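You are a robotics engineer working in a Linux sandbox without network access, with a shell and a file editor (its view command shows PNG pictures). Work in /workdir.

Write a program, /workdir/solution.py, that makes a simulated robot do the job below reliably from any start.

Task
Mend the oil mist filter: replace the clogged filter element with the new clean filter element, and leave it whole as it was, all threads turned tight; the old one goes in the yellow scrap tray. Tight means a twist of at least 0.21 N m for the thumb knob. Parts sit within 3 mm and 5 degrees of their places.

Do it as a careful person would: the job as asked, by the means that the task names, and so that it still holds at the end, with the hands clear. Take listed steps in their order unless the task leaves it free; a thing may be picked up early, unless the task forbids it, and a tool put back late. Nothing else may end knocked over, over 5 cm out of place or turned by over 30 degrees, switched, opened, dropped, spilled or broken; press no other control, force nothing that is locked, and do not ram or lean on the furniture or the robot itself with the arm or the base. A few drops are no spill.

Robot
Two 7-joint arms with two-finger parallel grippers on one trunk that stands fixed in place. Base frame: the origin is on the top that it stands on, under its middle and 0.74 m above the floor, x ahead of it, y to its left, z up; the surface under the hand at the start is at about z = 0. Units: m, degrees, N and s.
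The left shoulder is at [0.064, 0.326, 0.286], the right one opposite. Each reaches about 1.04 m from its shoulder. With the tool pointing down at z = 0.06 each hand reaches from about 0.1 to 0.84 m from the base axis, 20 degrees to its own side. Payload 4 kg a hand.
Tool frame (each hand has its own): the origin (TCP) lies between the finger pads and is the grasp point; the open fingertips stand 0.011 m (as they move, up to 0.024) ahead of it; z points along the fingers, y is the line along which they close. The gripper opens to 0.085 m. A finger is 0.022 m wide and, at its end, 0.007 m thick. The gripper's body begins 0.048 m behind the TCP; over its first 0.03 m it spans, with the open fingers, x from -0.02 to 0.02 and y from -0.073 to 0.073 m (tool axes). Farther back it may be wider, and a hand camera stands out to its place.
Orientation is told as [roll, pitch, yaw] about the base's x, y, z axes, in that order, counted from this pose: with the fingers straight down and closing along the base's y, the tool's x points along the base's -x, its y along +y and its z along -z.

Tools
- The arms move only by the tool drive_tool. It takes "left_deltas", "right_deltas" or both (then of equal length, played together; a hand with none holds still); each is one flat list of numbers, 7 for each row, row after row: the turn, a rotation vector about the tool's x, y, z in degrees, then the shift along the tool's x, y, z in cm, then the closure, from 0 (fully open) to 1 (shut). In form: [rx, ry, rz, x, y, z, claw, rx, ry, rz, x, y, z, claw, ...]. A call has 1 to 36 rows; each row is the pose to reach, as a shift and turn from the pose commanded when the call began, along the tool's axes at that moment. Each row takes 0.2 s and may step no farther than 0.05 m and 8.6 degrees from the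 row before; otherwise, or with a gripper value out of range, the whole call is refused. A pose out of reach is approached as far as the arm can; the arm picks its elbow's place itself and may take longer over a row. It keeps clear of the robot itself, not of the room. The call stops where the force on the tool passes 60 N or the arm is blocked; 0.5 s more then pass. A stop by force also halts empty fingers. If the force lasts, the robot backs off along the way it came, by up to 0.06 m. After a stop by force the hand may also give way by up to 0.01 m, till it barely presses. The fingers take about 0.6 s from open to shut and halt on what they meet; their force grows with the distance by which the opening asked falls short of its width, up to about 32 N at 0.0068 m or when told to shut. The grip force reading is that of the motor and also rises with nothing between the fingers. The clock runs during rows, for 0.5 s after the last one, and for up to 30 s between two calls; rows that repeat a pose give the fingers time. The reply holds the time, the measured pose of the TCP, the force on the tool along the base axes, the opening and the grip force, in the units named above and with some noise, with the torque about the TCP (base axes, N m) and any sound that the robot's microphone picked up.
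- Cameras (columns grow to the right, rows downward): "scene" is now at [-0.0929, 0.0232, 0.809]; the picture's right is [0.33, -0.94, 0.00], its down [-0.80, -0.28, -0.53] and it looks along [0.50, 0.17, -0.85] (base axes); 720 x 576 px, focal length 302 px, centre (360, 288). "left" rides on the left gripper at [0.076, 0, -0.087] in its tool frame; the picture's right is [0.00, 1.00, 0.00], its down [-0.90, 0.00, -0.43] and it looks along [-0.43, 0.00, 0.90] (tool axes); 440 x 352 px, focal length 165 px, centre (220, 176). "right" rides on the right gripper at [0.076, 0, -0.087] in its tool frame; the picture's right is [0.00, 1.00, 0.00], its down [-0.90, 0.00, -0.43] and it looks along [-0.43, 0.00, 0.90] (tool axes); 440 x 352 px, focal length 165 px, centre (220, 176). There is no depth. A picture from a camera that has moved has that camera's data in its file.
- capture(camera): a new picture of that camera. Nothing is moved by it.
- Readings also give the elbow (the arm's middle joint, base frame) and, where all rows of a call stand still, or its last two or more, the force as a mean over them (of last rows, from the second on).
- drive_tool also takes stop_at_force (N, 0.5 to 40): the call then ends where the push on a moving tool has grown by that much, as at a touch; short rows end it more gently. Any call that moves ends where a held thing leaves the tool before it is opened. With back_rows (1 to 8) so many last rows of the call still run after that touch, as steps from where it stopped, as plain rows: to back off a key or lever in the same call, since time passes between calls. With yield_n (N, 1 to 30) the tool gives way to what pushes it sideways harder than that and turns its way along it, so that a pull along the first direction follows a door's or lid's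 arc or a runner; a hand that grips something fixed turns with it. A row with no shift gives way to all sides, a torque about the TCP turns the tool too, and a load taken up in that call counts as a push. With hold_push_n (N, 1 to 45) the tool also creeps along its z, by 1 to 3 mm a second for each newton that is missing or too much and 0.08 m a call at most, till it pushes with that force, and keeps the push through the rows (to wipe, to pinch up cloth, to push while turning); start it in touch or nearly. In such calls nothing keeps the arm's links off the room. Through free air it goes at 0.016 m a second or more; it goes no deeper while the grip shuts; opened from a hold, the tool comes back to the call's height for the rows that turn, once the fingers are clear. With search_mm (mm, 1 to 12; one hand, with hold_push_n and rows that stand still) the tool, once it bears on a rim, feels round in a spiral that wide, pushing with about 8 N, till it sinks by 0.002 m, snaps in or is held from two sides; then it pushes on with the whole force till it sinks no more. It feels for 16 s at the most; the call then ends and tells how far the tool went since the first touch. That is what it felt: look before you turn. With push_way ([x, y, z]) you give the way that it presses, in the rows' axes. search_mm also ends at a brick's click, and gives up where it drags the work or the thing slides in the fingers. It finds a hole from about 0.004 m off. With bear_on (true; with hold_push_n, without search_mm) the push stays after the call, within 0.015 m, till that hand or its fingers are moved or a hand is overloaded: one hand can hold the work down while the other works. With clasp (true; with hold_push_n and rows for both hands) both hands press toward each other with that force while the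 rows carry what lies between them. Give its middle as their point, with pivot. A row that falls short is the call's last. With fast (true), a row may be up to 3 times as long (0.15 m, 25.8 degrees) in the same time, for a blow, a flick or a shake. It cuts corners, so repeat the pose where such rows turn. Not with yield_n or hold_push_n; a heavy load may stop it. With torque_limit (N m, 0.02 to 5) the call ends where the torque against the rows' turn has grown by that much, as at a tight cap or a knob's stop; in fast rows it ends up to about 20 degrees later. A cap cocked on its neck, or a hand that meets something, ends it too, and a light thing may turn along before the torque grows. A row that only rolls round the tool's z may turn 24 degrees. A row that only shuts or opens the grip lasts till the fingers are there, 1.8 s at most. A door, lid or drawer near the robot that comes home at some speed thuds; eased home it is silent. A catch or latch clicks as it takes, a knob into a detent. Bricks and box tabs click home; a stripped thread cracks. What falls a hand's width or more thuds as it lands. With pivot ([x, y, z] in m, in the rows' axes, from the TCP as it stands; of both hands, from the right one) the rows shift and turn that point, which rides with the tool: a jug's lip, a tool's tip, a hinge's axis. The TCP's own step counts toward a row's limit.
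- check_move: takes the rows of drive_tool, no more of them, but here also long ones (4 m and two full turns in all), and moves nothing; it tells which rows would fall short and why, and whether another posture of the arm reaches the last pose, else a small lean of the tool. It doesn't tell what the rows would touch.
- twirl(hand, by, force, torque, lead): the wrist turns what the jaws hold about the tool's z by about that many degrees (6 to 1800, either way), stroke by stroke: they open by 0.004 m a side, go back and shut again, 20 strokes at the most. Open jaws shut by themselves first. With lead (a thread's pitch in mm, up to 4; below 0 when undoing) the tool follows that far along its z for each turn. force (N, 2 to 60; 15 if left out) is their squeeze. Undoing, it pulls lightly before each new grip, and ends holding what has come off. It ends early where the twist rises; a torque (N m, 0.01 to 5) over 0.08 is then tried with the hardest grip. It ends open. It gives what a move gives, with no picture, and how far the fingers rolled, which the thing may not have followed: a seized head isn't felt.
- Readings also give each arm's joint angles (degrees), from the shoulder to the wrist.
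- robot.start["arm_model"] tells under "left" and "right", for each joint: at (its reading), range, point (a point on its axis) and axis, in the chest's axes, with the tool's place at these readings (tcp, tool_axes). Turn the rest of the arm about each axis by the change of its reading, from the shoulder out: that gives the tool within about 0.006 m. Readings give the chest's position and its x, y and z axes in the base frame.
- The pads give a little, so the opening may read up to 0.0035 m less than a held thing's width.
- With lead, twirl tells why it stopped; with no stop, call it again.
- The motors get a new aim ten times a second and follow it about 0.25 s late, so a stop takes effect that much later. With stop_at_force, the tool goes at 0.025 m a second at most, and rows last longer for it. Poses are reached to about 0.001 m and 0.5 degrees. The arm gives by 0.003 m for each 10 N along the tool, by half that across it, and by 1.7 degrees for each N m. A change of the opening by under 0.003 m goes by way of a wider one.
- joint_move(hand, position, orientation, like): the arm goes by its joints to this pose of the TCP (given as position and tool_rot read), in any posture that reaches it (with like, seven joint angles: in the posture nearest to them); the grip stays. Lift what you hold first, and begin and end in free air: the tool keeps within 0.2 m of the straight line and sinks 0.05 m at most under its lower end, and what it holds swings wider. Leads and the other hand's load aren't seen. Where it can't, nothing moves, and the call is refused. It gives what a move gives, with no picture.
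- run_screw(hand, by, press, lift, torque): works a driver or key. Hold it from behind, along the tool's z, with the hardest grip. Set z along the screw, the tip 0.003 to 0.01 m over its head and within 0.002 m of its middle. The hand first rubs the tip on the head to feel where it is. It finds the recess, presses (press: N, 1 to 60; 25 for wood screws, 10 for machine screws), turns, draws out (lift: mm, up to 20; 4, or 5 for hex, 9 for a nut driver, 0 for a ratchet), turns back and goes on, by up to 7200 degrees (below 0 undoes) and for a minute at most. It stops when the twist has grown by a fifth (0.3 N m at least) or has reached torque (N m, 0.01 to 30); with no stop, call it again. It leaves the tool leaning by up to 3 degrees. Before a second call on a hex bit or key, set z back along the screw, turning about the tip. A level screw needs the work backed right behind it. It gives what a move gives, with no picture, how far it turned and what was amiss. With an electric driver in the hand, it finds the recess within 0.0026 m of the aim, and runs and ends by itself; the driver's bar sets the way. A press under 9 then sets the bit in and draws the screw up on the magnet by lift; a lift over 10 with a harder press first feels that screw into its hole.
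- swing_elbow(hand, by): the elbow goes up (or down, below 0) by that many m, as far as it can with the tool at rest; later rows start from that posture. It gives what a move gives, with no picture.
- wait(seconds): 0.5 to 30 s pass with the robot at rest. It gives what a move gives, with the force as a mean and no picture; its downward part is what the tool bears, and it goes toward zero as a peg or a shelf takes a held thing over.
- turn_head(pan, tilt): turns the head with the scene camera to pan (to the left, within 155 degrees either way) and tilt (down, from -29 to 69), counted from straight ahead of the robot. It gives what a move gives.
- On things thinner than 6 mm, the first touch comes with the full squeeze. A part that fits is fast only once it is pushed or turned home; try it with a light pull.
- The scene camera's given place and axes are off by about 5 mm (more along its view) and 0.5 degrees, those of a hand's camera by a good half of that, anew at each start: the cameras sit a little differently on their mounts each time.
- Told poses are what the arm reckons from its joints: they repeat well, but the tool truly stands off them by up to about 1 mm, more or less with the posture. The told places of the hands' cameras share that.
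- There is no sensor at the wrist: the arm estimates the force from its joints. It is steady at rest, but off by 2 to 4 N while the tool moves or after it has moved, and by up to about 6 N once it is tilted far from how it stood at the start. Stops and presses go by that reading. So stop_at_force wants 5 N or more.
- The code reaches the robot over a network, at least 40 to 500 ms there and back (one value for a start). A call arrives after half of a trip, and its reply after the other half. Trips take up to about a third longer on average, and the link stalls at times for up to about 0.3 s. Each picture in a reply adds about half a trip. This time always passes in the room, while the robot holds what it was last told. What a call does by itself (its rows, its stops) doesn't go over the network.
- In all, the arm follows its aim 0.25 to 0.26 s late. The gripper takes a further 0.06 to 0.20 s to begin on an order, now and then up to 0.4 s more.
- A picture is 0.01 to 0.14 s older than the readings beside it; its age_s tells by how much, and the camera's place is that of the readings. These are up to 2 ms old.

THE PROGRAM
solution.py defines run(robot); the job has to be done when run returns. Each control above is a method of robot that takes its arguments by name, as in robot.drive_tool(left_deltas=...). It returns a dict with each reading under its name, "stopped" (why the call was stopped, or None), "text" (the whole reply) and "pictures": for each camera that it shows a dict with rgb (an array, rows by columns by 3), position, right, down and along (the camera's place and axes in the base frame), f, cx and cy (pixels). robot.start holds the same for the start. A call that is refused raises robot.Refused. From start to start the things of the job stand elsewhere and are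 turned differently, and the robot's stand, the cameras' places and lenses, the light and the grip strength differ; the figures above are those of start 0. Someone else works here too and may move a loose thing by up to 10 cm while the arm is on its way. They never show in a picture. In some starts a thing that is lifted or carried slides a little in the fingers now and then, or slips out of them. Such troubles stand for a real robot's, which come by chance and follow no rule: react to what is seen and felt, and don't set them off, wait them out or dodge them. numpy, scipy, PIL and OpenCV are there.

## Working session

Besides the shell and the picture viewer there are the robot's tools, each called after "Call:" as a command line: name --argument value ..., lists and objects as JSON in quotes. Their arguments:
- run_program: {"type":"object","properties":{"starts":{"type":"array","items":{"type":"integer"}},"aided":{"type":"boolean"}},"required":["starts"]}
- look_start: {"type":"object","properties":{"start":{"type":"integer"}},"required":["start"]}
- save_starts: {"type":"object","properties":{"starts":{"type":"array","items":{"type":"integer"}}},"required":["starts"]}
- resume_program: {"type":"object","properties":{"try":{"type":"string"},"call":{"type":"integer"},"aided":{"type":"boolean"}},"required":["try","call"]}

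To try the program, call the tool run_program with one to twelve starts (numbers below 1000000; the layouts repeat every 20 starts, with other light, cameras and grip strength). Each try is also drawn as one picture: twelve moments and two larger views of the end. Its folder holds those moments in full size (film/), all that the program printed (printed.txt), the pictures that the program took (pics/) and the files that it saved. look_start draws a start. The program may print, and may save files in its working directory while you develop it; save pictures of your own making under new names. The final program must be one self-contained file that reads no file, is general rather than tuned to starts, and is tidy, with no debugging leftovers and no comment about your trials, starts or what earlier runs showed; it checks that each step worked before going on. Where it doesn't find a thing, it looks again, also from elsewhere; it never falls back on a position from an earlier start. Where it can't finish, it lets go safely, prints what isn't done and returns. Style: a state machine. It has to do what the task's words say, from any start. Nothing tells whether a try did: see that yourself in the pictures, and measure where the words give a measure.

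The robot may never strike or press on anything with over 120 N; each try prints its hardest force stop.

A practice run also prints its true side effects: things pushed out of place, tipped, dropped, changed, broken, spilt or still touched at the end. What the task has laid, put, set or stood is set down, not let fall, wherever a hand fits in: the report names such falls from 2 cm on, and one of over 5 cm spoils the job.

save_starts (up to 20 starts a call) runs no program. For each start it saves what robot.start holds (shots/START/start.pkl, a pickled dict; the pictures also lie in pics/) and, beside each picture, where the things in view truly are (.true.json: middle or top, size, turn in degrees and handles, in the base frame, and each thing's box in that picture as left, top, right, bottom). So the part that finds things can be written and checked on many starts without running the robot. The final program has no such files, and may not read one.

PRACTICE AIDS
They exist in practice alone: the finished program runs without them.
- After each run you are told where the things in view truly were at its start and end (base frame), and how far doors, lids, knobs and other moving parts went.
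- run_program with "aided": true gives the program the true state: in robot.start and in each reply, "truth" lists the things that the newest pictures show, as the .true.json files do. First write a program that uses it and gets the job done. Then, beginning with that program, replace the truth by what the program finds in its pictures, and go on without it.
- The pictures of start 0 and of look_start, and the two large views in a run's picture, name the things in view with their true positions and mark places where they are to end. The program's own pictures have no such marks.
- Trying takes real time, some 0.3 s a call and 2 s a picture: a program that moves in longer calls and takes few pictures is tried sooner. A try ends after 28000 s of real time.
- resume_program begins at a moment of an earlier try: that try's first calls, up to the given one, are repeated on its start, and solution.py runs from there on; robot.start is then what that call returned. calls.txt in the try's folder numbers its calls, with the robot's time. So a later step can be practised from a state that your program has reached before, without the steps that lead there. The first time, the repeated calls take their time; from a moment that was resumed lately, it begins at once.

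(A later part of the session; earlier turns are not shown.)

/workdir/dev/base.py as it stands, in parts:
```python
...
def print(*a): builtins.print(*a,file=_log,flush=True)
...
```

View /workdir/v/a.png

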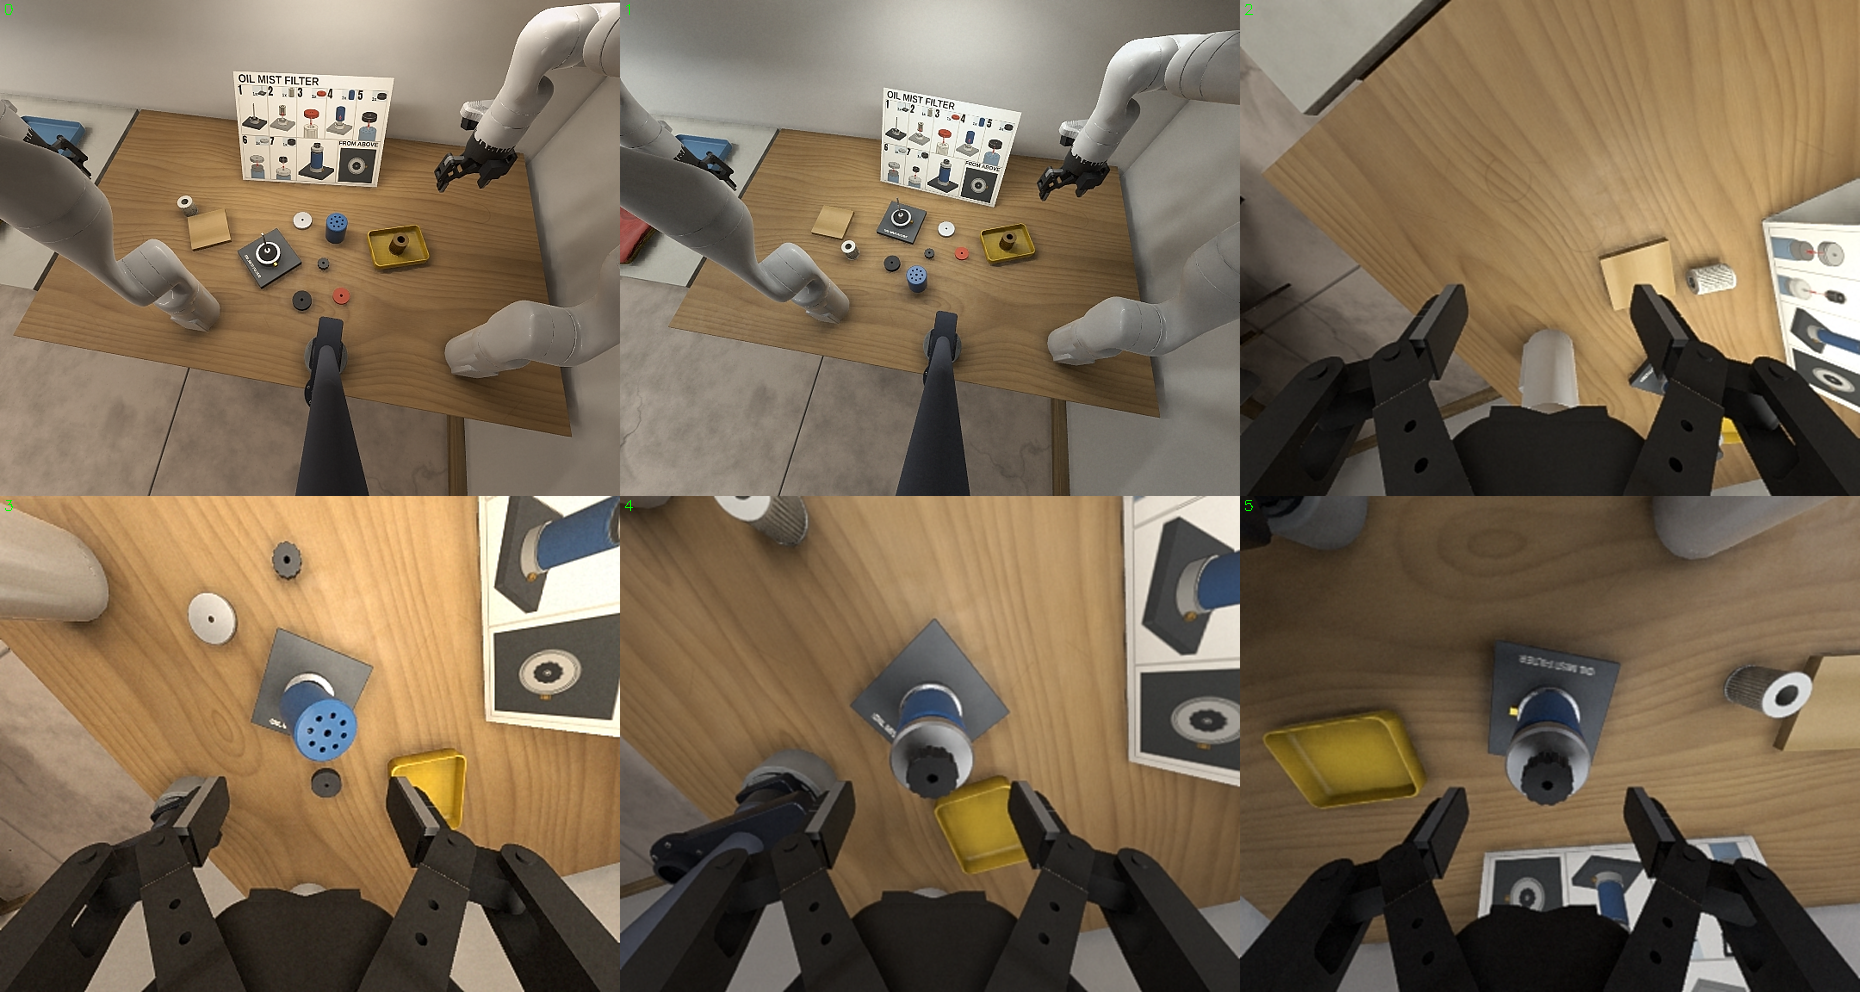

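```bash
cd /workdir; ls; ls dev runs; cat dev/base.py
```

```text
__pycache__
dev
pics
runs
shots
solution.py
start0
v
dev:
base.py
e1.py
e2.py
e3.py
e4.py
e5.py
e6.py
e7.py
f.sh
mont.py
stats.py

runs:
002_start0
003_start0
004_start0
005_start0
005_start3
005_start5
006_start1
006_start14
006_start15
006_start5
006_start6
006_start9
007_start13
007_start9
008_start0
008_start10
008_start11
008_start12
008_start13
008_start16
008_start18
008_start2
008_start3
008_start4
008_start7
008_start8
009_start1
009_start17
009_start19
009_start9
import numpy as np, cv2, pickle, time
T0=time.time()
from scipy.spatial.transform import Rotation as Rot
R0=np.diag([-1.,1.,-1.])
def rpy(r=0,p=0,y=0): return Rot.from_euler('xyz',[r,p,y],degrees=True).as_matrix()@R0
class Arm:
    def __init__(s,robot,side):
        s.robot=robot;s.side=side;s.take(robot.start);s.cp=s.p.copy();s.cR=s.R.copy();s.claw=0.0;s.n=0
        if s.r[side+'_gripper_force']>5: s.claw=1.0
        else: s.claw=float(np.clip(1-s.w/0.085,0,1))
    def take(s,r):
        s.calls=getattr(s,'calls',0)+1
        if s.calls>500 or time.time()-T0>1500: raise SystemExit('watchdog')
        s.r=r;s.p=np.array(r[s.side+'_position']);s.R=rpy(*r[s.side+'_tool_rot']);s.w=r[s.side+'_grip_width'];s.F=np.array(r[s.side+'_ft_force'])
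        return r
    def show(s,tag=''):
        r=s.r;k=s.side
        extra=[l for l in r['text'].split('\n') if not l.startswith(('left_','right_','left j','right j','stopped','time','chest','head'))]
        print(tag,'rt',round(time.time()-T0),'t',r['time'],'err',np.round((s.p-s.cp)*1000,1),r[k+'_position'],r[k+'_tool_rot'],'F',r[k+'_ft_force'],'T',r[k+'_wrist_torque'],'w',s.w,'gf',r[k+'_gripper_force'],'j',[round(a) for a in r[k+'_joint angles']],r['stopped'] or '',extra or '')
    def rows(s,p,R=None,claw=None,step=0.04,turn=8.,hold=0):
        R=s.cR if R is None else R
        d=s.cR.T@(np.array(p)-s.cp);rv=Rot.from_matrix(s.cR.T@R).as_rotvec(degrees=True)
        n=max(1,int(np.ceil(max(np.linalg.norm(d)/step,np.linalg.norm(rv)/turn))))
        if claw is not None: s.claw=claw
        rows=[[*(rv*k/n),*(d*100*k/n),s.claw] for k in range(1,n+1)]
        return rows+[rows[-1]]*hold
    def drive(s,rows,**kw):
        r=s.take(s.robot.drive_tool(**{s.side+'_deltas':[float(v) for r in rows for v in r]},**kw))
        s.cp=s.cp+s.cR@np.array(rows[-1][3:6])/100;s.cR=s.cR@Rot.from_rotvec(rows[-1][:3],degrees=True).as_matrix()
        if r['stopped'] or 'hold_push_n' in kw or 'yield_n' in kw or np.linalg.norm(s.cp-s.p)>0.005: s.sync()
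        return r
    def sync(s): s.cp=s.p.copy();s.cR=s.R.copy()
    def go(s,p,R=None,claw=None,step=0.04,turn=8.,hold=0,**kw):
        for _ in range(3):
            rows=s.rows(p,R,claw,step,turn,hold)
            r=s.drive(rows[:36],**kw)
            if len(rows)<=36 or r['stopped']: return r
    def grip(s,claw,n=1):
        s.claw=claw
        return s.drive([[0,0,0,0,0,0,claw]]*n)
    def width(s,w,n=1): return s.grip(float(np.clip(1-w/0.085,0,1)),n)
    def snap(s,name,cam=None):
        cam=cam or s.side
        r=s.robot.capture(camera=cam);pic=dict(r['pictures'][cam]);pic['truth']=r.get('truth');pic['tcp']=s.p;pic['R']=s.R;pic['w']=s.w
        pickle.dump(pic,open(name+'.pkl','wb'));cv2.imwrite(name+'.png',np.asarray(pic['rgb'])[:,:,::-1])
        return pic
CAMP=np.array([0.076,0,-0.087]);CAMA=np.array([-0.43,0,0.903])
def lookpose(target,dist,pitch,yaw):
    R=rpy(0,pitch,yaw)
    return np.array(target)-R@CAMA*dist-R@CAMP,R
def truth(r):
    t=r.get('truth') or []
    if isinstance(t,dict): t=t.get('things',t)
    return {x['name']:x for x in t}
def tip(w): return 0.011+(np.sqrt(57.15**2-(w*500-4.9)**2)-43.0)*0.001*0.93
def pt(pic,names=None):
    for k,x in truth(pic).items():
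        if names is None or any(n in k for n in names): print('    ',k,x.get('centre'),x['size'],x['yaw'],x.get('tilt'),x.get('foot_top_z'))
_log=open('log.txt','w')
import builtins
def print(*a): builtins.print(*a,file=_log,flush=True)
SH={'left':np.array([0.06,0.33,0.286]),'right':np.array([0.06,-0.33,0.286])}
def wrap(a): return (a+180)%360-180
def azim(side,p): return np.degrees(np.arctan2(p[1]-SH[side][1],p[0]-SH[side][0]))
def canon(side,p,yaw):
    d=np.array(p)+[0,0,0.3095]-SH[side];r=np.hypot(d[0],d[1]);D=np.linalg.norm(d);a,b=0.4208,0.3143
    el=180-np.degrees(np.arccos(np.clip((a*a+b*b-D*D)/(2*a*b),-1,1)))
    j2=np.degrees(np.arctan2(r,d[2])-np.arccos(np.clip((a*a+D*D-b*b)/(2*a*D),-1,1)))
    az=azim(side,p);sg=1 if side=='right' else -1
    return [float(v) for v in (sg*az,j2,0,el,0,180-j2-el,sg*wrap(yaw+180-az))]
def jm(A,p,yaw):
    A.take(A.robot.joint_move(hand=A.side,position=[float(v) for v in p],orientation=[0,0,float(wrap(yaw))],like=canon(A.side,p,yaw)));A.cp=np.array(p,float);A.cR=rpy(0,0,yaw)
def roll(A,a,dz=0,**kw):
    n=int(np.ceil(abs(a)/20))
    return A.drive([[0,0,a*k/n,0,0,dz*100*k/n,A.claw] for k in range(1,n+1)],**kw)
```

```bash
cd /workdir; cat dev/e6.py; cat dev/mont.py; cat dev/f.sh; cat dev/stats.py
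```

```text
Z=np.array([0,0,1.])
def ori(h,t=0): return rpy(0,0,h-180)@Rot.from_euler('y',t,degrees=True).as_matrix()
SEAT={'thumb knob':(0.137,0.156,0.032),'vent hood':(0.126,0.137,0.058),'charcoal disc':(0.116,0.132,0.05),'filter housing':(0.04,0.116,0.058),'seal disc':(0.102,0.111,0.044),'clogged filter element':(0.046,0.102,0.042),'clean filter element':(0.046,0.102,0.042)}
def off(n):
    f,t,d=SEAT[n];return max(0.002,t-f-0.024)+tip(d)
class Lost(Exception): pass
def run(robot):
    L=Arm(robot,'left');A=Arm(robot,'right')
    try: job(robot,L,A)
    except Lost as e:
        builtins.print('LOST',e)
        for X in (A,L):
            X.take(robot.wait(seconds=1));X.go([X.p[0],X.p[1],0.24],claw=0);pt(X.snap('lost_'+X.side))
        A.go([0.38,-0.24,0.24],ori(16));pt(A.snap('lost_scene','scene'))
def job(robot,L,A):
    T=truth(robot.start);mode=int(round(robot.start['pictures']['scene']['f']*10))%2
    c=np.array(T['filter stand']['centre']);c[2]=0
    A.go([A.p[0],A.p[1],0.26]);jm(A,[0.38,-0.24,0.24],16-180);A.show('park')
    u=(L.p-SH['left'])*[1,1,0];u/=np.linalg.norm(u);q=SH['left']+0.28*u;q[2]=0.26
    L.go(q);L.show('in');jm(L,[0.22,0.60,0.26],59-180);L.show('park')
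    robot.turn_head(pan=10,tilt=64);A.snap('s0','scene');L.snap('l0');A.snap('r0')
    h=azim('right',c);R=ori(h)
    A.go(c+0.24*Z,R);A.show('over');A.snap('cal0');A.go(c+0.18*Z);A.snap('cal1')
    roll(A,-125);A.snap('cal2');roll(A,250);pic=A.snap('cal3');A.show('wound')
    c=np.array(truth(pic)['filter stand']['centre']);c[2]=0
    A.go(c+0.163*Z,claw=0.45,step=0.02)
    for k in range(12):
        A.grip(1);roll(A,-250,-250/360*0.001)
        if k in(0,7):A.show('undo')
        if k>=7:
            p=A.cp.copy();A.go(p+0.003*Z,hold=2);A.show(f'pull {k}')
            if A.F[2]>-4: break
            A.go(p)
        A.width(0.042);roll(A,250)
    tray=np.array(T['yellow scrap tray']['centre']);leaf=np.array(T['filter leaflet']['centre']);el=np.array(T['clean filter element']['centre'])
    G=np.array([[x,y,0] for x in np.arange(0.13,0.62,0.01) for y in np.arange(-0.30,0.25,0.01)])
    d=lambda q:np.linalg.norm((G-q)[:,:2],axis=1)
    ok=(d(c)>0.15)&(d(tray)>0.14)&(d(el)>0.12)&(d(SH['right'])>0.29)&(d(SH['right'])<0.62)&((G[:,0]<leaf[0]-0.2)|(G[:,1]<leaf[1]-0.32))
    spots={};cnt=[0]
    def spot():
        nonlocal ok
        if not ok.any(): raise Lost('no room')
        s=G[ok][np.argmin(d(c)[ok])];ok&=d(s)>0.095;return s
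    def check(X,name,tag):
        cnt[0]+=1
        pic=X.snap(f'{cnt[0]:02d}_{tag}_'+name.split()[0]);x=truth(pic).get(name)
        if x: print('    ',tag,name,x['centre'],'yaw',x['yaw'],'tilt',x['tilt'],'in tool',np.round(X.R.T@(np.array(x['centre'])-X.p)*1000,1))
        if tag in('held','low','aim') and X.w<SEAT[name][2]-0.006: raise Lost(name+' '+tag)
        if not x: raise Lost('unseen '+name)
        return x
    def mv(X,*a,tag='',**k):
        X.go(*a,**k)
        if X.r['stopped'] or tag or 'sound' in X.r['text'] or 'reach' in X.r['text']: X.show(tag)
    def setdown(X,name,s,Rs,o):
        mv(X,[s[0],s[1],X.cp[2]],Rs,step=0.03)
        if X.w>0.02 and not X.r['stopped']: mv(X,s+(o+0.01)*Z,step=0.02)
        check(X,name,'low')
        X.go(s+(o-0.004)*Z,step=0.002,stop_at_force=5)
        X.width(min(0.085,SEAT[name][2]+0.02));X.go(s+(SEAT[name][1]-SEAT[name][0]+0.06)*Z,claw=0);check(X,name,'parked');spots[name]=s
        X.go([s[0],s[1],0.19])
    def pick(X,name,t=0):
        f,tp,dia=SEAT[name];s=spots[name];Rs=ori(azim(X.side,s),t)
        X.go([s[0],s[1],0.19],Rs,claw=0);check(X,name,'high')
        for _ in range(3):
            X.go(s+(tp-f+0.05)*Z);x=check(X,name,'hover');s0=s;s=np.array(x['centre']);s[2]=x['foot_top_z'][0]
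            if np.linalg.norm(s-s0)<0.01: break
            builtins.print('MOVED',name,s0,s)
        mv(X,s+off(name)*Z,claw=max(0,1-(dia+0.02)/0.085),step=0.02);X.grip(1)
        mv(X,[s[0],s[1],0.157+off(name)],step=0.02);check(X,name,'held')
    names=list(SEAT)
    for name in names[:6]:
        f,tp,dia=SEAT[name]
        if name!='thumb knob':
            A.go(c+0.19*Z,R);x=check(A,name,'stack');c=np.array(x['centre'])*[1,1,0] if np.linalg.norm((np.array(x['centre'])-c)[:2])>0.002 else c
            mv(A,c+(f+off(name))*Z,claw=max(0,1-(dia+0.02)/0.085),step=0.02);A.grip(1)
        mv(A,c+(0.157+off(name))*Z,step=0.01);check(A,name,'held')
        if 'clogged' in name:
            s=np.array(truth(robot.capture(camera='scene')).get('scrap tray',T['scrap tray'])['top']);az=azim('right',s)
            Rs=ori(az+(T['scrap tray']['yaw']+90-az+90)%180-90)
        else: s=spot();Rs=ori(azim('right',s))
        setdown(A,name,s,Rs,off(name))
    A.go(c+0.19*Z,R);A.snap('bare');A.go([0.38,-0.24,0.24],ori(16));pic=A.snap('s1','scene')
    name=names[6];x=truth(pic).get(name,T[name]);s=np.array(x['centre']);s[2]=x['foot_top_z'][0];spots[name]=s
    if np.linalg.norm((s-SH['right'])[:2])>0.66:
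        s2=spot();t=0 if min(np.linalg.norm((v-SH['left'])[:2]) for v in (s,s2))>0.27 else -20
        if np.linalg.norm((s2-SH['left'])[:2])>0.6:
            s2=np.array([0.42,0.45,0]);direct=True
        else: direct=False
        pick(L,name,t);L.show('left has')
        if not direct: setdown(L,name,s2,ori(azim('left',s2),t),off(name));L.go([0.36,0.33,0.24],ori(0));L.go([0.22,0.60,0.26],ori(59));L.show('left home')
    else: direct=False
    for name in [names[6]]+names[4::-1]:
        f,tp,dia=SEAT[name];X=A;Rx=R
        if direct and 'clean' in name: X=L;Rx=ori(azim('left',c),t)
        else: pick(A,name)
        mv(X,c+(0.157+off(name))*Z,Rx,step=0.03);x=check(X,name,'aim')
        q=c-(np.array(x['centre'])-X.p)*[1,1,0];o=off(name)
        end=0.137 if 'knob' in name else f
        X.go(q+(0.15+o)*Z);mv(X,q+(end+o-0.003)*Z,step=0.004,stop_at_force=5,tag='put '+name)
        for _ in range(2):
            if X.p[2]-o>(0.1435 if 'knob' in name else end+0.0015):
                X.drive([[0,0,0,0,0,0,1]]*3,hold_push_n=8,search_mm=3);X.show('search')
                mv(X,[X.p[0],X.p[1],end+o-0.003],step=0.004,stop_at_force=5,tag='put2')
        check(X,name,'in')
        if 'knob' in name: break
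        X.width(dia+0.02);X.go(c+0.19*Z,claw=0);check(X,name,'seated')
        if X is L: L.go([0.36,0.33,0.24],ori(0));L.go([0.22,0.60,0.26],ori(59));L.show('left home')
    roll(A,125,0.0015);A.show('start');check(A,name,'thread')
    p=A.cp.copy();A.go(p+0.004*Z,hold=2);A.show('pull');A.go(p+0.001*Z)
    for k in range(11 if mode else 7):
        A.width(0.042);roll(A,-250);A.grip(1);roll(A,250,250/360*0.001,torque_limit=0.3);A.show(f'do {k}');x=check(A,name,'thread')
        if A.r['stopped'] and k>5: break
    if not mode:
        A.width(0.042);roll(A,-200)
        for _ in range(2):
            A.take(robot.twirl(hand='right',by=720,lead=1.0,force=20,torque=0.3));A.sync();A.show('twirl')
            if A.r['stopped']: break
    A.take(robot.wait(seconds=1));A.show('loaded');A.width(0.045);A.take(robot.wait(seconds=1));A.show('free');pt(A.snap('tight'),['knob','stand','hood'])
    roll(A,-60);A.grip(1);A.take(robot.wait(seconds=0.6));A.show('probe')
    for k in range(8):
        roll(A,1.5);A.take(robot.wait(seconds=0.6));A.show('probe')
    A.width(0.045);A.take(robot.wait(seconds=1));A.show('free')
    A.go(c+0.19*Z,claw=0);pt(A.snap('end'),['knob','stand','hood']);A.go([0.38,-0.24,0.24],ori(16));A.snap('s2','scene')
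import sys,cv2,numpy as np
def mont(files,out,cols=3,scale=1.0,labels=None):
    ims=[cv2.imread(f) if isinstance(f,str) else f for f in files]
    ims=[cv2.resize(i,None,fx=scale,fy=scale,interpolation=cv2.INTER_CUBIC if scale>1 else cv2.INTER_AREA) for i in ims]
    h=max(i.shape[0] for i in ims);w=max(i.shape[1] for i in ims)
    rows=(len(ims)+cols-1)//cols
    M=np.zeros((rows*h,cols*w,3),np.uint8)
    for k,i in enumerate(ims):
        i=i.copy()
        lab=labels[k] if labels else (files[k][-22:] if isinstance(files[k],str) else str(k))
        cv2.putText(i,lab,(3,14),0,0.5,(0,255,0),1)
        M[k//cols*h:k//cols*h+i.shape[0],k%cols*w:k%cols*w+i.shape[1]]=i
    cv2.imwrite(out,M)
if __name__=='__main__':
    mont(sys.argv[4:],sys.argv[1],int(sys.argv[2]),float(sys.argv[3]))
sed -e 's/the force on the tool changed.*got/STOP/' -e 's/ rt [0-9]*//' -e 's/out of reach, approached as far as the arm can/OOR/' -e 's/, /,/g' -e 's/stopped in //' -e 's/(right hand)//'
import pickle,glob,numpy as np,cv2,collections
def proj(pic,P):
    d=P-np.array(pic['position']);z=d@np.array(pic['along'])
    return np.stack([pic['cx']+pic['f']*(d@np.array(pic['right']))/z,pic['cy']+pic['f']*(d@np.array(pic['down']))/z],-1)
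S=collections.defaultdict(list);W=collections.defaultdict(list)
fs=[f for f in glob.glob('runs/00[89]*/*.pkl') if any(k in f for k in('parked','hover','high','stack','seated','s0','s1','l0','r0','cal'))]
for f in fs:
    pic=pickle.load(open(f,'rb'));im=cv2.GaussianBlur(np.asarray(pic['rgb']).astype(np.float32),(0,0),0.7)+6
    Lg=np.log(im);F=np.stack([Lg[...,0]-Lg[...,1],Lg[...,1]-Lg[...,2],Lg[...,1]],-1)
    G=np.array([[x,y,0] for x in np.arange(.1,.45,.01) for y in np.arange(-.3,.6,.01)]);u=proj(pic,G).astype(int)
    sc=im.shape[1]>500
    ok=(u[:,0]>=0)&(u[:,0]<im.shape[1])&(u[:,1]>=0)&(u[:,1]<(576 if sc else 200));w=np.median(F[u[ok,1],u[ok,0]],0);W[f.split('/')[1]+str(sc)].append(w)
    S['wood',sc].append(F[u[ok,1],u[ok,0]][::10]-w)
    for t in pic['truth']:
        if 'box' not in t or 'centre' not in t or t['tilt']>5 or 'leaf' in t['name']: continue
        if t['foot_top_z'][0]>0.03 and not f.endswith(t['name'].split()[0]+'.pkl'): continue
        a=np.linspace(0,6.28,16);r=t['size'][0]/2*(0.8 if 'tray' not in t['name'] else .55);z=t['foot_top_z'][1] if 'stand' not in t['name'] else .012
        u=proj(pic,np.c_[t['centre'][0]+r*np.cos(a),t['centre'][1]+r*np.sin(a),z+0*a]).astype(int)
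        ok=(u[:,0]>=0)&(u[:,0]<im.shape[1])&(u[:,1]>=0)&(u[:,1]<(576 if sc else 205))
        S[t['name'],sc].append(F[u[ok,1],u[ok,0]]-w)
np.set_printoptions(precision=2,suppress=True,linewidth=200)
for k in sorted(S):
    v=np.concatenate(S[k]);print(f'{k[0]:24s}',int(k[1]),len(v),*[np.percentile(v[:,i],[3,20,50,80,97]) for i in range(3)])
for k in sorted(W)[:14]: print(k,np.min(W[k],0),np.max(W[k],0))
```

```bash
cd /workdir; sed -i "s/if 'box' not in t or 'centre' not in t/if 'centre' not in t/" dev/stats.py; python dev/stats.py; python - <<'E'
import pickle,json
p=pickle.load(open('runs/008_start2/s1.pkl','rb'))
print({k:(v if k not in('rgb','truth') else '') for k,v in p.items()})
for t in p['truth']: print(t)
E
ls runs/008_start2
```

```text
charcoal disc            0 1372 [-0.22 -0.2  -0.19 -0.17 -0.11] [-0.36 -0.34 -0.33 -0.31 -0.23] [-0.96 -0.68 -0.57 -0.5  -0.38]
charcoal disc            1 128 [-0.21 -0.19 -0.14 -0.03  0.  ] [-0.34 -0.33 -0.27 -0.09 -0.02] [-1.37 -0.71 -0.58 -0.16  0.12]
clean filter element     0 915 [-0.22 -0.19 -0.18 -0.17 -0.14] [-0.33 -0.3  -0.28 -0.27 -0.23] [0.07 0.38 0.52 0.58 0.73]
clean filter element     1 368 [-0.21 -0.19 -0.17 -0.07  0.02] [-0.31 -0.29 -0.25 -0.12  0.02] [-0.6  -0.05  0.4   0.59  0.67]
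clogged filter element   0 443 [-0.06 -0.01  0.01  0.02  0.04] [-0.1   0.05  0.13  0.18  0.3 ] [-0.55 -0.28 -0.15 -0.01  0.14]
clogged filter element   1 128 [-0.03 -0.01  0.01  0.1   0.24] [-0.    0.07  0.19  0.32  1.06] [-1.69 -0.81 -0.22 -0.15  0.01]
filter housing           0 856 [-0.73 -0.67 -0.61 -0.54 -0.42] [-0.75 -0.72 -0.7  -0.66 -0.59] [-0.48 -0.28 -0.16 -0.02  0.17]
filter housing           1 128 [-0.67 -0.59 -0.42 -0.21 -0.  ] [-0.73 -0.69 -0.59 -0.41 -0.01] [-0.86 -0.39  0.    0.11  0.17]
filter stand             0 3395 [-0.52 -0.23 -0.21 -0.2  -0.06] [-0.65 -0.36 -0.34 -0.32 -0.19] [-0.9  -0.51 -0.25 -0.09  0.34]
filter stand             1 384 [-0.23 -0.23 -0.21 -0.2  -0.16] [-0.37 -0.35 -0.34 -0.32 -0.28] [-0.58 -0.36 -0.22 -0.04  0.63]
seal disc                0 708 [0.37 0.54 0.59 0.64 0.67] [-0.13 -0.06 -0.01  0.04  0.08] [-0.8  -0.57 -0.45 -0.33 -0.23]
seal disc                1 128 [0.01 0.15 0.43 0.56 0.64] [-0.14 -0.12 -0.04  0.02  0.12] [-0.87 -0.65 -0.28 -0.13  0.02]
spares board             0 885 [-0.15 -0.05 -0.04 -0.03 -0.01] [-0.22 -0.03 -0.    0.02  0.05] [-0.14  0.13  0.22  0.29  0.44]
spares board             1 384 [-0.19 -0.05 -0.04 -0.03 -0.01] [-0.28 -0.02  0.    0.04  0.07] [-0.24  0.17  0.25  0.31  0.56]
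thumb knob               0 1405 [-0.22 -0.2  -0.17 -0.08 -0.  ] [-0.36 -0.34 -0.31 -0.17 -0.05] [-1.18 -0.84 -0.59 -0.27  0.03]
thumb knob               1 128 [-0.2  -0.19 -0.08 -0.02  0.  ] [-0.33 -0.32 -0.16 -0.07  0.02] [-0.85 -0.48 -0.25  0.07  0.13]
vent hood                0 1851 [-0.23 -0.21 -0.2  -0.18 -0.14] [-0.37 -0.35 -0.33 -0.31 -0.25] [-0.21  0.11  0.44  0.61  0.79]
vent hood                1 128 [-0.22 -0.21 -0.19 -0.09 -0.01] [-0.35 -0.34 -0.31 -0.18 -0.04] [-0.18  0.19  0.55  0.67  0.81]
wood                     0 31156 [-0.24 -0.03 -0.    0.02  0.05] [-0.39 -0.07 -0.    0.03  0.51] [-0.7  -0.23  0.    0.14  0.31]
wood                     1 7560 [-0.22 -0.03  0.    0.02  0.05] [-0.34 -0.05  0.    0.03  0.49] [-0.62 -0.24 -0.01  0.12  0.32]
yellow scrap tray        0 874 [-0.03 -0.02 -0.    0.02  0.09] [0.26 0.48 0.63 0.77 1.19] [-0.56 -0.2   0.06  0.22  0.33]
yellow scrap tray        1 384 [-0.04 -0.03 -0.01  0.02  0.12] [0.21 0.33 0.49 0.66 1.51] [-0.79 -0.22  0.1   0.17  0.24]
008_start0False [0.25 0.41 4.89] [0.27 0.44 5.14]
008_start0True [0.27 0.39 4.84] [0.27 0.39 4.84]
008_start10False [0.2  0.36 4.52] [0.28 0.44 5.08]
008_start10True [0.29 0.43 4.8 ] [0.29 0.43 4.81]
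008_start11False [0.17 0.29 4.66] [0.22 0.35 5.04]
008_start11True [0.19 0.33 4.82] [0.19 0.33 4.82]
008_start12False [0.19 0.33 4.77] [0.21 0.35 4.96]
008_start12True [0.17 0.31 4.77] [0.17 0.31 4.77]
008_start13False [0.19 0.34 4.68] [0.25 0.39 5.05]
008_start13True [0.19 0.35 4.85] [0.19 0.35 4.87]
008_start16False [0.17 0.27 4.56] [0.21 0.31 5.  ]
008_start16True [0.19 0.32 4.77] [0.2  0.32 4.77]
008_start18False [0.22 0.31 4.52] [0.25 0.35 4.82]
008_start18True [0.22 0.32 4.66] [0.22 0.32 4.69]
{'position': array([-0.0974,  0.0111,  0.8018]), 'right': array([ 0.175 , -0.9846,  0.    ]), 'down': array([-0.8843, -0.1572, -0.4396]), 'along': array([ 0.4328,  0.0769, -0.8982]), 'f': 346.9, 'cx': 360.0, 'cy': 288.0, 'age_s': 0.027, 'rgb': '', 'truth': '', 'tcp': array([ 0.3797, -0.2413,  0.24  ]), 'R': array([[ 9.60777691e-01,  2.77314653e-01,  1.67687511e-03],
       [ 2.77314231e-01, -9.60779154e-01,  4.84005131e-04],
       [ 1.74532837e-03,  0.00000000e+00, -9.99998477e-01]]), 'w': 0.0852}
{'name': 'filter stand', 'centre': [0.194, 0.116, 0.073], 'size': [0.13, 0.13, 0.145], 'yaw': -62.0, 'tilt': 0, 'foot_top_z': [0.0, 0.145]}
{'name': 'clean filter element', 'centre': [0.299, 0.448, 0.043], 'size': [0.042, 0.042, 0.056], 'yaw': -43.0, 'tilt': 0, 'foot_top_z': [0.015, 0.071]}
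{'name': 'seal disc', 'centre': [0.348, -0.28, 0.005], 'size': [0.044, 0.044, 0.009], 'yaw': -126.0, 'tilt': 0, 'foot_top_z': [0.0, 0.009]}
{'name': 'filter housing', 'centre': [0.34, 0.081, 0.038], 'size': [0.058, 0.058, 0.076], 'yaw': -85.0, 'tilt': 0, 'foot_top_z': [0.0, 0.076]}
{'name': 'charcoal disc', 'centre': [0.229, -0.03, 0.008], 'size': [0.05, 0.05, 0.016], 'yaw': -75.0, 'tilt': 0, 'foot_top_z': [0.0, 0.016]}
{'name': 'vent hood', 'centre': [0.331, 0.18, 0.006], 'size': [0.058, 0.058, 0.011], 'yaw': -73.0, 'tilt': 0, 'foot_top_z': [0.0, 0.011]}
{'name': 'thumb knob', 'centre': [0.13, -0.019, 0.01], 'size': [0.032, 0.032, 0.019], 'yaw': -86.0, 'tilt': 0, 'foot_top_z': [0.0, 0.019]}
{'name': 'clogged filter element', 'centre': [0.342, -0.136, 0.032], 'size': [0.042, 0.042, 0.056], 'yaw': -146.0, 'tilt': 0, 'foot_top_z': [0.004, 0.06]}
{'name': 'scrap tray', 'top': [0.342, -0.137, 0.004], 'size': [0.144, 0.104], 'yaw': -101.0}
{'name': 'yellow scrap tray', 'centre': [0.342, -0.137, 0.015], 'size': [0.15, 0.11, 0.03], 'yaw': -101.0, 'tilt': 0, 'foot_top_z': [0.0, 0.03]}
{'name': 'spares board', 'centre': [0.339, 0.399, 0.008], 'size': [0.11, 0.11, 0.015], 'yaw': -102.0, 'tilt': 0, 'foot_top_z': [0.0, 0.015]}
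{'name': 'filter leaflet', 'centre': [0.582, 0.078, 0.133], 'size': [0.42, 0.193, 0.265], 'yaw': -90.0, 'tilt': 0, 'foot_top_z': [0.0, 0.265]}
01_held_thumb.pkl
01_held_thumb.png
02_low_thumb.pkl
02_low_thumb.png
03_parked_thumb.pkl
03_parked_thumb.png
04_stack_vent.pkl
04_stack_vent.png
05_held_vent.pkl
05_held_vent.png
06_low_vent.pkl
06_low_vent.png
07_parked_vent.pkl
07_parked_vent.png
08_stack_charcoal.pkl
08_stack_charcoal.png
09_held_charcoal.pkl
09_held_charcoal.png
10_low_charcoal.pkl
10_low_charcoal.png
11_parked_charcoal.pkl
11_parked_charcoal.png
12_stack_filter.pkl
12_stack_filter.png
13_held_filter.pkl
13_held_filter.png
14_low_filter.pkl
14_low_filter.png
15_parked_filter.pkl
15_parked_filter.png
16_stack_seal.pkl
16_stack_seal.png
17_held_seal.pkl
17_held_seal.png
18_low_seal.pkl
18_low_seal.png
19_parked_seal.pkl
19_parked_seal.png
20_stack_clogged.pkl
20_stack_clogged.png
21_held_clogged.pkl
21_held_clogged.png
22_low_clogged.pkl
22_low_clogged.png
23_parked_clogged.pkl
23_parked_clogged.png
24_high_clean.pkl
24_high_clean.png
25_hover_clean.pkl
25_hover_clean.png
26_held_clean.pkl
26_held_clean.png
27_aim_clean.pkl
27_aim_clean.png
28_in_clean.pkl
28_in_clean.png
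29_seated_clean.pkl
29_seated_clean.png
30_high_seal.pkl
30_high_seal.png
31_hover_seal.pkl
31_hover_seal.png
32_held_seal.pkl
32_held_seal.png
33_aim_seal.pkl
33_aim_seal.png
34_in_seal.pkl
34_in_seal.png
35_seated_seal.pkl
35_seated_seal.png
36_high_filter.pkl
36_high_filter.png
37_hover_filter.pkl
37_hover_filter.png
38_held_filter.pkl
38_held_filter.png
39_aim_filter.pkl
39_aim_filter.png
40_in_filter.pkl
40_in_filter.png
41_seated_filter.pkl
41_seated_filter.png
42_high_charcoal.pkl
42_high_charcoal.png
43_hover_charcoal.pkl
43_hover_charcoal.png
44_held_charcoal.pkl
44_held_charcoal.png
45_aim_charcoal.pkl
45_aim_charcoal.png
46_in_charcoal.pkl
46_in_charcoal.png
47_seated_charcoal.pkl
47_seated_charcoal.png
48_high_vent.pkl
48_high_vent.png
49_hover_vent.pkl
49_hover_vent.png
50_held_vent.pkl
50_held_vent.png
51_aim_vent.pkl
51_aim_vent.png
52_in_vent.pkl
52_in_vent.png
53_seated_vent.pkl
53_seated_vent.png
54_high_thumb.pkl
54_high_thumb.png
55_hover_thumb.pkl
55_hover_thumb.png
56_held_thumb.pkl
56_held_thumb.png
57_aim_thumb.pkl
57_aim_thumb.png
58_in_thumb.pkl
58_in_thumb.png
59_thread_thumb.pkl
59_thread_thumb.png
60_thread_thumb.pkl
60_thread_thumb.png
61_thread_thumb.pkl
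61_thread_thumb.png
62_thread_thumb.pkl
62_thread_thumb.png
63_thread_thumb.pkl
63_thread_thumb.png
64_thread_thumb.pkl
64_thread_thumb.png
65_thread_thumb.pkl
65_thread_thumb.png
66_thread_thumb.pkl
66_thread_thumb.png
67_thread_thumb.pkl
67_thread_thumb.png
68_thread_thumb.pkl
68_thread_thumb.png
bare.pkl
bare.png
cal0.pkl
cal0.png
cal1.pkl
cal1.png
cal2.pkl
cal2.png
cal3.pkl
cal3.png
calls.txt
end.pkl
end.png
film
film.png
l0.pkl
l0.png
log.txt
pics
printed.txt
r0.pkl
r0.png
s0.pkl
s0.png
s1.pkl
s1.png
s2.pkl
s2.png
solution.py
tight.pkl
tight.png
```

```bash
cd /workdir; python dev/mont.py v/a.png 2 1.3 runs/008_start2/s0.png runs/008_start2/s1.png runs/008_start7/s0.png runs/008_start7/s1.png
```

```text
(no output)
```

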